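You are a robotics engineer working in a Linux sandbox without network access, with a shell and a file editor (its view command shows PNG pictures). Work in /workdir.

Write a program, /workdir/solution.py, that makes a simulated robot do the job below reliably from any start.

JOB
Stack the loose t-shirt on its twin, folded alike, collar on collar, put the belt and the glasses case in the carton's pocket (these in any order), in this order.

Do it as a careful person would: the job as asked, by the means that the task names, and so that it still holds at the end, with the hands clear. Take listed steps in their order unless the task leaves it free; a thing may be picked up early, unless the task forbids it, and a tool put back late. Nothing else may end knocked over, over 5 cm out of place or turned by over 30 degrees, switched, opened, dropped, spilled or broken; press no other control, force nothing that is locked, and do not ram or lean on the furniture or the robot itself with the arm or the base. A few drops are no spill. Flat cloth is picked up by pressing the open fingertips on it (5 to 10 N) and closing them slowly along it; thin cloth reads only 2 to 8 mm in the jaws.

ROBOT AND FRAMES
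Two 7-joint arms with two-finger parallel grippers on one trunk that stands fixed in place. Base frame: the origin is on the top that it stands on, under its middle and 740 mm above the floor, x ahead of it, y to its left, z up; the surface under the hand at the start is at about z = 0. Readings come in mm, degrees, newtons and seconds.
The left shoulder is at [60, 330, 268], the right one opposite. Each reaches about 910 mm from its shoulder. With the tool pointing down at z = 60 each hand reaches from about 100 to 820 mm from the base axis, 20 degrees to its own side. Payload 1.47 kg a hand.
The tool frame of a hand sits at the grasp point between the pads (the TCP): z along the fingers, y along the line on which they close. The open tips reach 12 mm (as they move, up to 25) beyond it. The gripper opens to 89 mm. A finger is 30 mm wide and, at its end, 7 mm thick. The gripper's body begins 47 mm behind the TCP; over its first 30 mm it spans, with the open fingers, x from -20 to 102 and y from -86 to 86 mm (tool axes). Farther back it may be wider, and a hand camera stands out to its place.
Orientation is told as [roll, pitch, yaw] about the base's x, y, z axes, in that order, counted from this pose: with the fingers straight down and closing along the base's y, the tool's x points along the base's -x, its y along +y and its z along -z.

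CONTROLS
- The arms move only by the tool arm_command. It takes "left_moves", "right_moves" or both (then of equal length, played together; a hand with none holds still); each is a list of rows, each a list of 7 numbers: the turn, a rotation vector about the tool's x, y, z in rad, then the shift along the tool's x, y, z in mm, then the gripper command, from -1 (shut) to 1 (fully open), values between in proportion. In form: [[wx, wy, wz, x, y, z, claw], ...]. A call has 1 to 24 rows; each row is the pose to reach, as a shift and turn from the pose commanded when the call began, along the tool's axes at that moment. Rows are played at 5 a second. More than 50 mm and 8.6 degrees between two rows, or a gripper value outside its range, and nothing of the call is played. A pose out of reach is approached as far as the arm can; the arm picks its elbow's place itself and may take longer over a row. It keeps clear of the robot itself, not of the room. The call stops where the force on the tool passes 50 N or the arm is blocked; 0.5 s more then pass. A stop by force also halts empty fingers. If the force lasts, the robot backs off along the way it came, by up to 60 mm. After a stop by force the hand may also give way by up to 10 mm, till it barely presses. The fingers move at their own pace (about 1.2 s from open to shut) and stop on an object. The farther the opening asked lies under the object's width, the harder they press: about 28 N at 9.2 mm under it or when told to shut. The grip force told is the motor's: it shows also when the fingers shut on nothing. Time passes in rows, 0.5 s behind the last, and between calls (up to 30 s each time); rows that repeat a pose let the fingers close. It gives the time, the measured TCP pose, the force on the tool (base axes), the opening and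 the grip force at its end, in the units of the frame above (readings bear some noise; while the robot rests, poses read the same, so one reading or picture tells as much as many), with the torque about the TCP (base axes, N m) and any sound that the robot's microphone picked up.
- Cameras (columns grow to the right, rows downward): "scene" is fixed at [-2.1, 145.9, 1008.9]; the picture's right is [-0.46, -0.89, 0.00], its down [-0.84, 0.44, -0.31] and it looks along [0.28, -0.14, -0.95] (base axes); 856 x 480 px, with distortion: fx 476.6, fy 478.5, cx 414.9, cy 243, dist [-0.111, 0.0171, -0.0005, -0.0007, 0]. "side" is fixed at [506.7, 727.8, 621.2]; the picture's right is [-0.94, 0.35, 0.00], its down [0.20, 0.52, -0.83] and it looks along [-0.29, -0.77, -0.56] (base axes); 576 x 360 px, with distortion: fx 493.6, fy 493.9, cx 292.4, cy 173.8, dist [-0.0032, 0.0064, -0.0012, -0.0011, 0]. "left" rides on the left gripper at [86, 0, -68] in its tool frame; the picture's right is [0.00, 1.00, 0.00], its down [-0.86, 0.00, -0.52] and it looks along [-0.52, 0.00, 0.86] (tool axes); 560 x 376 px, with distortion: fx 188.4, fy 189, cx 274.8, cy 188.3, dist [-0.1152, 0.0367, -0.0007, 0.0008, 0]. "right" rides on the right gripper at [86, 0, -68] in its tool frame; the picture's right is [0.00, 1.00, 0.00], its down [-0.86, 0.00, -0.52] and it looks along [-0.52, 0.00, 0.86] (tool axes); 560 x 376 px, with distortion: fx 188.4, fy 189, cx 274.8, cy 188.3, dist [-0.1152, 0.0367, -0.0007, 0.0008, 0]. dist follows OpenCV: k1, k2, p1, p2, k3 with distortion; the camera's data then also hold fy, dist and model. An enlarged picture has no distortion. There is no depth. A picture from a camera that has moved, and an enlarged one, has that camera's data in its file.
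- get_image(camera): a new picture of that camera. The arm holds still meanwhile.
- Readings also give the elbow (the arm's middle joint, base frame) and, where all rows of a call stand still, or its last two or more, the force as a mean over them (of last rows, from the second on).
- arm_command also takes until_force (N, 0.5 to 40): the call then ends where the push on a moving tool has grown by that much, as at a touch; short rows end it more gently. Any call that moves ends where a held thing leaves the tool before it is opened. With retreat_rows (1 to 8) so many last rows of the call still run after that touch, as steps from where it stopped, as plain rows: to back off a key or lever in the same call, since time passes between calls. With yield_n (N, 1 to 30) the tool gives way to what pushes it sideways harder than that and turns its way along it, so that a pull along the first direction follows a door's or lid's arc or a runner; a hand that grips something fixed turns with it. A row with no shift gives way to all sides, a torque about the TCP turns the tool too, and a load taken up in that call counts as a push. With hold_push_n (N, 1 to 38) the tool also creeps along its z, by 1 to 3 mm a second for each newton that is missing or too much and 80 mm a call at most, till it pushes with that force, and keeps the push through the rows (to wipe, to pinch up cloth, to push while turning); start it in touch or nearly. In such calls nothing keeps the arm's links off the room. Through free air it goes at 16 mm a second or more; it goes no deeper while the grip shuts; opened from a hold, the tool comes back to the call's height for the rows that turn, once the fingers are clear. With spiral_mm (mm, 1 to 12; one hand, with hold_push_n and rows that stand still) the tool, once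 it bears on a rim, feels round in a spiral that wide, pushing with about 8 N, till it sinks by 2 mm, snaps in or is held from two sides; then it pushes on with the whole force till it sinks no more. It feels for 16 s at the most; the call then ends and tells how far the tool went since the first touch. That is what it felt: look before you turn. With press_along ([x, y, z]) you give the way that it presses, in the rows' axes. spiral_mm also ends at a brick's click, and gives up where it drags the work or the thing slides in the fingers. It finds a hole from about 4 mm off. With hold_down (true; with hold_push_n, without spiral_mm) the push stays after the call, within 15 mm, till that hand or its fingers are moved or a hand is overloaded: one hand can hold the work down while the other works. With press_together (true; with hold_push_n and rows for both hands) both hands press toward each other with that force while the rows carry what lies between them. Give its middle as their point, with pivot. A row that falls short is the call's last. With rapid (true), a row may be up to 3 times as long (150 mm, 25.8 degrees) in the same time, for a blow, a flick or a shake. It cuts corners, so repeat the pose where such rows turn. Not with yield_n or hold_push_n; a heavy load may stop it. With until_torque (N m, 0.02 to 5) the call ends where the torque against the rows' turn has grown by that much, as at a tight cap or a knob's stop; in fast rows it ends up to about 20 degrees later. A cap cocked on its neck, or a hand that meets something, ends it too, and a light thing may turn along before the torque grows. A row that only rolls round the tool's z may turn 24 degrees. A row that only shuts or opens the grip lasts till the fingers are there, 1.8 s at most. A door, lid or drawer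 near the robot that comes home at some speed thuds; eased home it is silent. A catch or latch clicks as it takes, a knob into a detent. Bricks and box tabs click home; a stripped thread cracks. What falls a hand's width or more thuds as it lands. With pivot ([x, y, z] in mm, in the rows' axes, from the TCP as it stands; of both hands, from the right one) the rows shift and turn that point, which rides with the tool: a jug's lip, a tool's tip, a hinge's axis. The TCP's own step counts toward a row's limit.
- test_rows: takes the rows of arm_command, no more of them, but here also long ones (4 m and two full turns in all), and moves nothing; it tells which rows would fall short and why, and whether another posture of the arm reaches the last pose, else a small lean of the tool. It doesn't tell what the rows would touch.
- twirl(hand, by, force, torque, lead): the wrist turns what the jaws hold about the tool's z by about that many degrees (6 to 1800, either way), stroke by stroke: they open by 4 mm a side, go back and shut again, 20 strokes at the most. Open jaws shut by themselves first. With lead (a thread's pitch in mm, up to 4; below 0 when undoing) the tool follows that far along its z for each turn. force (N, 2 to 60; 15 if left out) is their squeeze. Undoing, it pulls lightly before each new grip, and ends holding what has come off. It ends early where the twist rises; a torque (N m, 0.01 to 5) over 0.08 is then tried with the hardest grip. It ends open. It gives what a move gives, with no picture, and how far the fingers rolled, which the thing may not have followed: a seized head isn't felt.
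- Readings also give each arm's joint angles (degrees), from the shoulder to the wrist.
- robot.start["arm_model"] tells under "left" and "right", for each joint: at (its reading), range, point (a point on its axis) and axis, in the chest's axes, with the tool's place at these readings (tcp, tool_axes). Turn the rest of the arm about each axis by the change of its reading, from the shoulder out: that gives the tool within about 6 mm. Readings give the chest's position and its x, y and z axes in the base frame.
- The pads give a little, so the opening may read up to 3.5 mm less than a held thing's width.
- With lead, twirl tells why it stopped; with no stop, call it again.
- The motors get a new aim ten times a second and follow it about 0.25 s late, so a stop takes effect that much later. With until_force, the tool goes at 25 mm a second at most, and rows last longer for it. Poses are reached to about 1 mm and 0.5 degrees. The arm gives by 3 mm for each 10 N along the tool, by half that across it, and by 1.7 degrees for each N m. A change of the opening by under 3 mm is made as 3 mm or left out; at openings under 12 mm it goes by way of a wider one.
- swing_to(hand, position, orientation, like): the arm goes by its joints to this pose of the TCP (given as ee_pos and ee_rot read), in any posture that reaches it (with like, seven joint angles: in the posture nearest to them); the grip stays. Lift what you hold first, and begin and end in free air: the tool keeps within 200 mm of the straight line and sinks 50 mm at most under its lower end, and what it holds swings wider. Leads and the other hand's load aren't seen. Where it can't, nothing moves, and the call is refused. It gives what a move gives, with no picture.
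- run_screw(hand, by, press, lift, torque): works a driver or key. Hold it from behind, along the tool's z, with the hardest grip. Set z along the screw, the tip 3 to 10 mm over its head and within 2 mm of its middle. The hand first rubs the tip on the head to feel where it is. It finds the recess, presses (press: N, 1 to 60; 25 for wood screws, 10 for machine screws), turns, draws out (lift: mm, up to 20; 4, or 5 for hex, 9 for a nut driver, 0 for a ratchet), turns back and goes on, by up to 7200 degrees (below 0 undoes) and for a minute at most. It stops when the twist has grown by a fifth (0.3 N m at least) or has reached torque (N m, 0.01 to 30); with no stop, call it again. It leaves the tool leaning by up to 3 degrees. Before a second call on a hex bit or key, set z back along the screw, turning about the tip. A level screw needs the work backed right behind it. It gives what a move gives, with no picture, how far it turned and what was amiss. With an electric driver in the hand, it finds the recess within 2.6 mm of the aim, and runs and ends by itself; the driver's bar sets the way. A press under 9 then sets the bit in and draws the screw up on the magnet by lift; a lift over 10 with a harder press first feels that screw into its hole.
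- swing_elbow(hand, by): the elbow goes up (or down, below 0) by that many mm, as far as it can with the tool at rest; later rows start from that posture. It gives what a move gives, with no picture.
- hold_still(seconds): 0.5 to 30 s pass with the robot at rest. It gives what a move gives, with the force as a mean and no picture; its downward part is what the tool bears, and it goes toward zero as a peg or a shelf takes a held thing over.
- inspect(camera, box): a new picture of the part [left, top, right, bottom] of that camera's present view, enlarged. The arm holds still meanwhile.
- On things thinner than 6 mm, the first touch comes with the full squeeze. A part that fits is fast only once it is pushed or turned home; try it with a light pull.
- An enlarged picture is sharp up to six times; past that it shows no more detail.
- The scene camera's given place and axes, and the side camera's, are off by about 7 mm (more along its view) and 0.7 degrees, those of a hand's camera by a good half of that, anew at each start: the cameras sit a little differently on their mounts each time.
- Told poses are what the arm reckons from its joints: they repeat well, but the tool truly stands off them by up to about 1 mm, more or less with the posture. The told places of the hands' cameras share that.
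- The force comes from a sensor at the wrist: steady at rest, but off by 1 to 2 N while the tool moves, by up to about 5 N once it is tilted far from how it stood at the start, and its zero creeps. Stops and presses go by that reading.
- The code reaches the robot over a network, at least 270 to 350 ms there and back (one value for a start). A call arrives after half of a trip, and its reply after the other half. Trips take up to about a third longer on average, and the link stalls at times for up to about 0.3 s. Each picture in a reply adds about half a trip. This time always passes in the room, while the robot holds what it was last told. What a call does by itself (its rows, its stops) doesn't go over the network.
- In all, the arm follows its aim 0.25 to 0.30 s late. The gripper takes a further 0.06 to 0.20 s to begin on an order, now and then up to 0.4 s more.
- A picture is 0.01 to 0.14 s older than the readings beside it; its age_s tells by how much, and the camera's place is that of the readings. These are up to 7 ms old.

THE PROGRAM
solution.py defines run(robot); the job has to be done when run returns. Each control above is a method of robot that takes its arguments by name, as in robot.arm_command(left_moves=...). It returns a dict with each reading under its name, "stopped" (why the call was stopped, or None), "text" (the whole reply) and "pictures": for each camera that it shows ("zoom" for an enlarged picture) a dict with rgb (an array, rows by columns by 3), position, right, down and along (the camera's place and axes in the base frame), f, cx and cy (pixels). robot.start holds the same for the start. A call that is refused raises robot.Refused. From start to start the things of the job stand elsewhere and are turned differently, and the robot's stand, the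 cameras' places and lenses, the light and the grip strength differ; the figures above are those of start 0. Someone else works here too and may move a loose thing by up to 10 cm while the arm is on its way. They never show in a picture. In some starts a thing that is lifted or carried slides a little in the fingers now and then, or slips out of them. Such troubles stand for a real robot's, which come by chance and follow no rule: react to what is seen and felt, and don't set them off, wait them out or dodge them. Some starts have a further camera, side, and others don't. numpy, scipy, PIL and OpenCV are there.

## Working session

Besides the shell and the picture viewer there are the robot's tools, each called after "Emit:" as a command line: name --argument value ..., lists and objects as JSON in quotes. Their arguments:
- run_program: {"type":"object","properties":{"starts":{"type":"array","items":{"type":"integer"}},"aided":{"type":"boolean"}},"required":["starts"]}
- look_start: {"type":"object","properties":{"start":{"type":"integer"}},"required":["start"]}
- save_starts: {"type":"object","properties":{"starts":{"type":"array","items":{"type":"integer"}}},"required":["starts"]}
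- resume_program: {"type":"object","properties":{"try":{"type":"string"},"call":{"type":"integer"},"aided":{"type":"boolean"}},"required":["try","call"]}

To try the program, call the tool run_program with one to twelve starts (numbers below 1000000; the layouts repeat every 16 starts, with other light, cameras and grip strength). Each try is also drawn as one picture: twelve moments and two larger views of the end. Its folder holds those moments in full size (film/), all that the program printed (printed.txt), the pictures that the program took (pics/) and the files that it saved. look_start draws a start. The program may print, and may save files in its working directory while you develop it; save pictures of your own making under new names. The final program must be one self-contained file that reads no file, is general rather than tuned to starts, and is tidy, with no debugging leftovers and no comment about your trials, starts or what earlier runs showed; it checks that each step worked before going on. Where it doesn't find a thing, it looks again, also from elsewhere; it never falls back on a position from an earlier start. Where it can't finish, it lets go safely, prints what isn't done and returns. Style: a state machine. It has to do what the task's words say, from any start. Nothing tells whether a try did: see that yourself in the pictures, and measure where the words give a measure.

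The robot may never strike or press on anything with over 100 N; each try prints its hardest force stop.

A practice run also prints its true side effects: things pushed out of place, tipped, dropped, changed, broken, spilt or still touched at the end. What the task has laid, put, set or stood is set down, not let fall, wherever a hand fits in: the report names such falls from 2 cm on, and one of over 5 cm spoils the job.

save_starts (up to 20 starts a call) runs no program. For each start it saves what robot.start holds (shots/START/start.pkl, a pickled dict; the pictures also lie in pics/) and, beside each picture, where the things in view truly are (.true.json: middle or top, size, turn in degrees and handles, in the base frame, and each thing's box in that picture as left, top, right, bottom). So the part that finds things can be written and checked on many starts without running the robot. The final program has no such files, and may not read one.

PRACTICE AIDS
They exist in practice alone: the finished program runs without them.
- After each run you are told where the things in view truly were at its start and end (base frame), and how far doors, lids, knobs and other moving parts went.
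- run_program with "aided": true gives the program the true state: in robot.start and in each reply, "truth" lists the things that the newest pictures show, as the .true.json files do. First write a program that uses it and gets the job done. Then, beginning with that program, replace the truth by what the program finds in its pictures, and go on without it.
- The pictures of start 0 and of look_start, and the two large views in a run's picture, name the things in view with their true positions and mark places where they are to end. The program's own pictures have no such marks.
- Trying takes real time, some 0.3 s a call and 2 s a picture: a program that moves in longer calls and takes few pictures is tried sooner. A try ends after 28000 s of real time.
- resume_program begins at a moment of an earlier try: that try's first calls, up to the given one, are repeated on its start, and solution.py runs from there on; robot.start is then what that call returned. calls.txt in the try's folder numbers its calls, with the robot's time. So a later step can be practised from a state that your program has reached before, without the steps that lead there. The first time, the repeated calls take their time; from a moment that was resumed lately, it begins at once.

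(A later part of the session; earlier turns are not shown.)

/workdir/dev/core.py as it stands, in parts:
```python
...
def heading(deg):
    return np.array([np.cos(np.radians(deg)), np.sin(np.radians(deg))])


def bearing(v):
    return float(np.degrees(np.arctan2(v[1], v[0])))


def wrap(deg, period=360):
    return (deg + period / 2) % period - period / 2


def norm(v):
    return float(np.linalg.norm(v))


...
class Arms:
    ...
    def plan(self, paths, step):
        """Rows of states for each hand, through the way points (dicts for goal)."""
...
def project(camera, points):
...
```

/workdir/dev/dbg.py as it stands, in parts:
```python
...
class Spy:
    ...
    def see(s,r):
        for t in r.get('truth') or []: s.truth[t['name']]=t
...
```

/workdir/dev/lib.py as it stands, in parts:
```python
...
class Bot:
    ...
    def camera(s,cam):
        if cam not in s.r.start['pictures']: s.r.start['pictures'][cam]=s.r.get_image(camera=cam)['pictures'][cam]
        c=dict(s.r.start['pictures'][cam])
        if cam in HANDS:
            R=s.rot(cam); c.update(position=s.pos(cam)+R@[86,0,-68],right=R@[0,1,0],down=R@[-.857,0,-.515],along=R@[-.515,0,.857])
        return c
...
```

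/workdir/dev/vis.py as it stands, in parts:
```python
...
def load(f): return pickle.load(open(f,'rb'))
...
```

```bash
cd /workdir && cat > dev/see.py <<'E'


class Frame:
    """A place and a heading on the table; local coordinates are (ahead, to the left)."""

    def __init__(self, origin, angle):
        self.origin, self.angle = np.array(origin[:2], float), float(angle)
        self.ahead, self.left = heading(angle), heading(angle + 90)

    def point(self, ahead, left):
        return self.origin + ahead * self.ahead + left * self.left

    def local(self, points):
        return (np.asarray(points)[..., :2] - self.origin) @ np.stack([self.ahead, self.left], -1)


class Box(Frame):
    """The smallest rectangle round some points, headed as near to the given angle as it can be."""

    def __init__(self, points, angle=0):
        tilt = cv2.minAreaRect(np.asarray(points, np.float32))[2]
        super().__init__((0, 0), angle + wrap(tilt - angle, 90))
        local = self.local(points)
        self.origin = self.point(*(local.min(0) + local.max(0)) / 2)
        self.size = np.ptp(local, axis=0)
        self.outline = points

    def gap(self, points):
        """How far points lie outside of the rectangle; below 0 inside."""
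        over = np.abs(self.local(points)) - self.size / 2
        return np.linalg.norm(np.maximum(over, 0), axis=-1) + np.minimum(over.max(-1), 0)


def area(outline):
    return cv2.contourArea(outline.astype(np.float32))


def disc(size):
    return cv2.getStructuringElement(cv2.MORPH_ELLIPSE, (size, size))


def table_colour(rgb):
    rgb = cv2.GaussianBlur(rgb.astype(np.float32), (0, 0), 1).reshape(-1, 3)
    pale = rgb[(np.ptp(rgb, axis=1) < 0.3 * rgb.max(1)) & (rgb.max(1) < 250)]
    return np.median(pale[pale.sum(1) >= np.median(pale.sum(1))], axis=0)


class Plan:
    """A picture redrawn as the level plane at height z seen from above, a pixel to the millimetre."""

    def __init__(self, camera, white, middle, half, z):
        rows, columns = (np.arange(-h, h + 1) + int(m) for m, h in zip(middle, half))
        self.xy = np.stack(np.meshgrid(rows, columns, indexing="ij"), -1).astype(float)
        points = np.insert(self.xy.reshape(-1, 2), 2, z, axis=1)
        pixels = project(camera, points).astype(np.float32).reshape(self.xy.shape)
        self.seen = ((pixels > 1) & (pixels < np.array(camera["rgb"].shape[1::-1]) - 2)).all(-1)
        rgb = cv2.remap(camera["rgb"], pixels, None, cv2.INTER_LINEAR).astype(np.float32)
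        r, g, b = np.moveaxis(cv2.GaussianBlur(rgb, (0, 0), 1) / white, -1, 0)
        self.light = (r + g + b) / 3
        red, yellow = (r - g) / (r + g + 0.02), (g - b) / (g + b + 0.02)
        self.shirt = (yellow > 0.3) & (red > 0) & (red < 0.3)
        self.card = (red > 0.06) & (red < 0.2) & (yellow > 0.8 * red) & (yellow < 0.3)
        self.sail = (red > 0.32) & (self.light > 0.25)
        self.teal = (red < -0.15) & (yellow < 0.01) & (yellow > 0.35 * red)
        self.leather = (red > 0.06) & (red < 0.25) & (yellow > 0.1 * red) & (yellow < 0.75 * red)
        self.coloured = (np.hypot(red, yellow) > 0.06) & (self.light > 0.15)

    def outlines(self, mask, least, join=1, trim=3):
        """Outlines of the mask's patches, largest first, with gaps joined and narrow spurs trimmed."""
        mask = cv2.morphologyEx(mask.astype(np.uint8), cv2.MORPH_CLOSE, disc(join))
        cv2.drawContours(mask, cv2.findContours(mask, cv2.RETR_EXTERNAL, cv2.CHAIN_APPROX_NONE)[0], -1, 1, -1)
        mask = cv2.morphologyEx(mask, cv2.MORPH_OPEN, disc(trim))
        found = [self.xy[c[:, 0, 1], c[:, 0, 0]]
                 for c in cv2.findContours(mask, cv2.RETR_EXTERNAL, cv2.CHAIN_APPROX_NONE)[0]]
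        return sorted((c for c in found if area(c) > least), key=area, reverse=True)

    def pixels(self, points):
        index = np.round(points - self.xy[0, 0]).astype(int)
        return tuple(np.clip(index, 0, np.array(self.seen.shape) - 1).T)

    def whole(self, outline):
        inner = cv2.erode(self.seen.astype(np.uint8), disc(9), borderValue=0)
        return bool(inner[self.pixels(outline)].all())

    def within(self, outline):
        corners = np.round(outline - self.xy[0, 0]).astype(np.int32)[:, ::-1]
        return cv2.fillPoly(np.zeros(self.seen.shape, np.uint8), [corners], 1) > 0


def find_carton(plan):
    for outline in plan.outlines(plan.card, 50000, join=5, trim=41):
        box = Box(outline)
        if np.abs(box.size - CARTON).max() < 30 and plan.whole(outline):
            return box


def find_case(plan):
    for outline in plan.outlines(plan.teal, 2500, join=7, trim=9):
        box = Box(outline)
        if box.size[1] > box.size[0]:
            box = Box(outline, box.angle + 90)
        if 100 < box.size[0] < 170 and 30 < box.size[1] < 85:
            return box


def find_belt(plan):
    for outline in plan.outlines(plan.leather, 1200, join=13, trim=21):
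        box = Box(outline)
        if box.size.min() > 38 and box.size.max() < 90:
            return box
E
cat > /tmp/c.py <<'E'
import sys,glob,pickle,numpy as np,cv2,time
exec(open('dev/core.py').read()); exec(open('dev/see.py').read()); CARTON=np.array([281,324])
np.set_printoptions(precision=1,suppress=True,linewidth=200)
L=lambda d,k:pickle.load(open(glob.glob(d+'/p*[0-9]'+k+'.pkl')[0],'rb'))
for d in sorted(glob.glob('runs/013_start*')):
    T={}
    for f in glob.glob(d+'/p*.pkl'):
        for t in pickle.load(open(f,'rb'))['truth']: T[t['name']]=t
    sl=L(d,'sl'); wl=table_colour(sl['rgb']); wr=table_colour(L(d,'sr')['rgb'])
    b=find_carton(Plan(sl,wl,(430,330),(300,600),45)); o=[d[-2:],b.size]
    pr=Plan(L(d,'sr'),wr,(430,-100),(240,600),25); ob=[c for c in pr.outlines(pr.coloured&~pr.shirt,1500,5,7) if c[:,1].mean()<b.origin[1]-250]
    o+=['lo',max(c[:,1].max() for c in ob)-T["carton's pocket"]['top'][1]]
    if 'returns carton' in T:
        k=L(d,'k'); t=T['returns carton']; b=find_carton(Plan(k,wl,b.origin,(230,240),45)); o+=['k',b.origin-t['centre'][:2],round(b.angle-t['yaw']-90,1),b.size]
        p=Plan(k,wl,b.origin,(150,170),20); w=Box(p.outlines(p.shirt,20000)[0]); t=T['folded yellow t-shirt']; o+=['tw',w.origin-t['centre'][:2],round(w.angle-b.angle,1),w.size, w.local(p.xy[p.sail].mean(0))]
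        k=L(d,'t'); c=find_case(Plan(k,wl,(200,300),(250,500),22)); e=find_belt(Plan(k,wl,(200,300),(250,500),16))
        o+=['\n     case',c.origin-T['glasses case']['centre'][:2],round(wrap(c.angle-T['glasses case']['yaw']-90,180),1),c.size,'belt',e.origin-T['belt']['centre'][:2],e.size]
        k=L(d,'h'); p=Plan(k,wr,T['yellow t-shirt']['centre'],(200,200),3); P=p.outlines(p.shirt,5000)[0]
        D=np.linalg.norm(P[:,None]-P,axis=-1); i,j=np.unravel_index(D.argmax(),D.shape); A_,B_=sorted([P[i],P[j]],key=lambda q:-q[1])
        oc=np.array(T['yellow t-shirt']['own_corners'])[:,:2]; B,a=oc[2],oc[3]; ang=bearing(a-B)-bearing([-121,164]); F=Frame((0,0),ang)
        G=Frame(B_,bearing(A_-B_)); o+=['heap',round(D.max()),round(G.angle-ang,1),G.local(a+F.point(-12,-8))-[D.max(),0],G.local(B+F.point(0,-8)), 'wb',100*(table_colour(k['rgb'])/wr)]
    print(*o)
E
python3 /tmp/c.py
```

```text
17 [276.4 319. ] lo -112.0 k [-1.2 -4.4] 0.4 [277.  319.7] tw [-2.3 -5.1] 0.5 [217. 179.] [-20.8   2.7] 
     case [-1.7 -4.2] -0.2 [125.3  49. ] belt [-2.5 -3. ] [51.6 53. ] heap 242 144.2 [-18.5 -44.4] [18.9 11.1] wb [98.6 98.1 97. ]
18 [286. 325.] lo -121.0 k [0.5 3.5] 0.0 [285. 327.] tw [-0.5  5. ] 0.0 [221. 184.] [-20.8   1.9] 
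     case [2.9 5.1] 0.6 [124.3  53.6] belt [1.4 3.2] [53.7 52.8] heap 240 144.5 [-20.2 -52.7] [15.5  4. ] wb [115.1 115.4 115.6]
19 [284.3 326.4] lo -113.0 k [  2.  -11.9] -0.8 [283.6 326.9] tw [  1.6 -12.2] 0.8 [221.2 182.9] [-20.7   3.6] 
     case [  3.1 -12.2] -0.8 [126.5  52.7] belt [  2.  -12.5] [53.  54.4] heap 238 144.9 [-16.8 -56.4] [16.9  1.4] wb [108.5 107.  106.3]
20 [283.2 325.1] lo -107.0 k [-1.3  7.4] 0.0 [284.1 328.1] tw [-2.3  7.7] -0.2 [221.4 183.7] [-21.3   1.9] 
     case [0.  7.6] -0.4 [122.8  50.5] belt [-0.5  9. ] [53. 48.] heap 238 145.6 [-24.2 -56.3] [11.4  4.2] wb [107.8 107.3 106.9]
23 [280.3 323.9] lo -126.0 k [-3.7 -5.6] -0.2 [280.4 323.4] tw [-3.9 -5.3] -0.2 [218.6 181. ] [-20.3   2.5] 
     case [-2.7 -4.3] 0.1 [123.5  51.5] belt [-4.8 -4.8] [50.9 54.4] heap 243 145.2 [-16.6 -51.7] [22.6  7.2] wb [101.  101.2 101. ]
24 [277.2 322.7] lo -97.0
25 [280.  321.8] lo -133.0 k [6. 1.] 0.0 [280. 324.] tw [5.  1.5] 0.0 [220. 181.] [-21.2   3. ] 
     case [9.  3.6] -0.4 [123.9  55.3] belt [6.2 1.7] [51.6 53.7] heap 242 146.4 [-21.5 -57.5] [18.9  5.4] wb [100.4  99.9 100.5]
26 [278.6 321.6] lo -117.0 k [-0.   0.2] -0.3 [279.1 323. ] tw [-1.   0.5] -0.7 [218. 181.] [-21.    1.2] 
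     case [2.5 2.3] -0.1 [122.9  54.7] belt [-3.  1.] [52.3 56.6] heap 242 145.8 [-20.5 -48.6] [18.8 12.4] wb [94.  94.  94.2]
27 [275.9 320.3] lo -117.0
28 [283.7 325.7] lo -87.0 k [-1.5  4.2] 0.7 [284.7 328.5] tw [-2.5  5. ] -0.7 [221. 184.] [-21.2   1.6] 
     case [-0.   5.8] 0.5 [123.6  50.3] belt [-5.  5.] [54. 48.] heap 241 146.7 [-29.3 -57.1] [9.5 7.1] wb [100.6 100.4 100.1]
29 [279.2 321. ] lo -116.0 k [ 8.1 -2.3] -0.3 [280.3 323.5] tw [ 7.1 -1.8] -0.1 [218.2 181.7] [-20.5   1.9] 
     case [10.4 -0.7] 0.1 [126.9  47.3] belt [ 8.3 -1.2] [50.2 53.7] heap 243 141.6 [-16.2 -40.4] [19.1  6.1] wb [112.6 111.9 110.7]
30 [283.2 325.4] lo -99.0 k [-2.3 -2.4] 0.4 [282.8 326.2] tw [-2.9 -1.8] -0.7 [220.6 182.6] [-21.1   1.8] 
     case [-1.7 -1.3] -0.3 [123.9  50.7] belt [-2.8 -3.8] [50.9 54.4] heap 240 146.0 [-20.1 -52.1] [17.2  9.7] wb [118.9 118.4 118.7]
```

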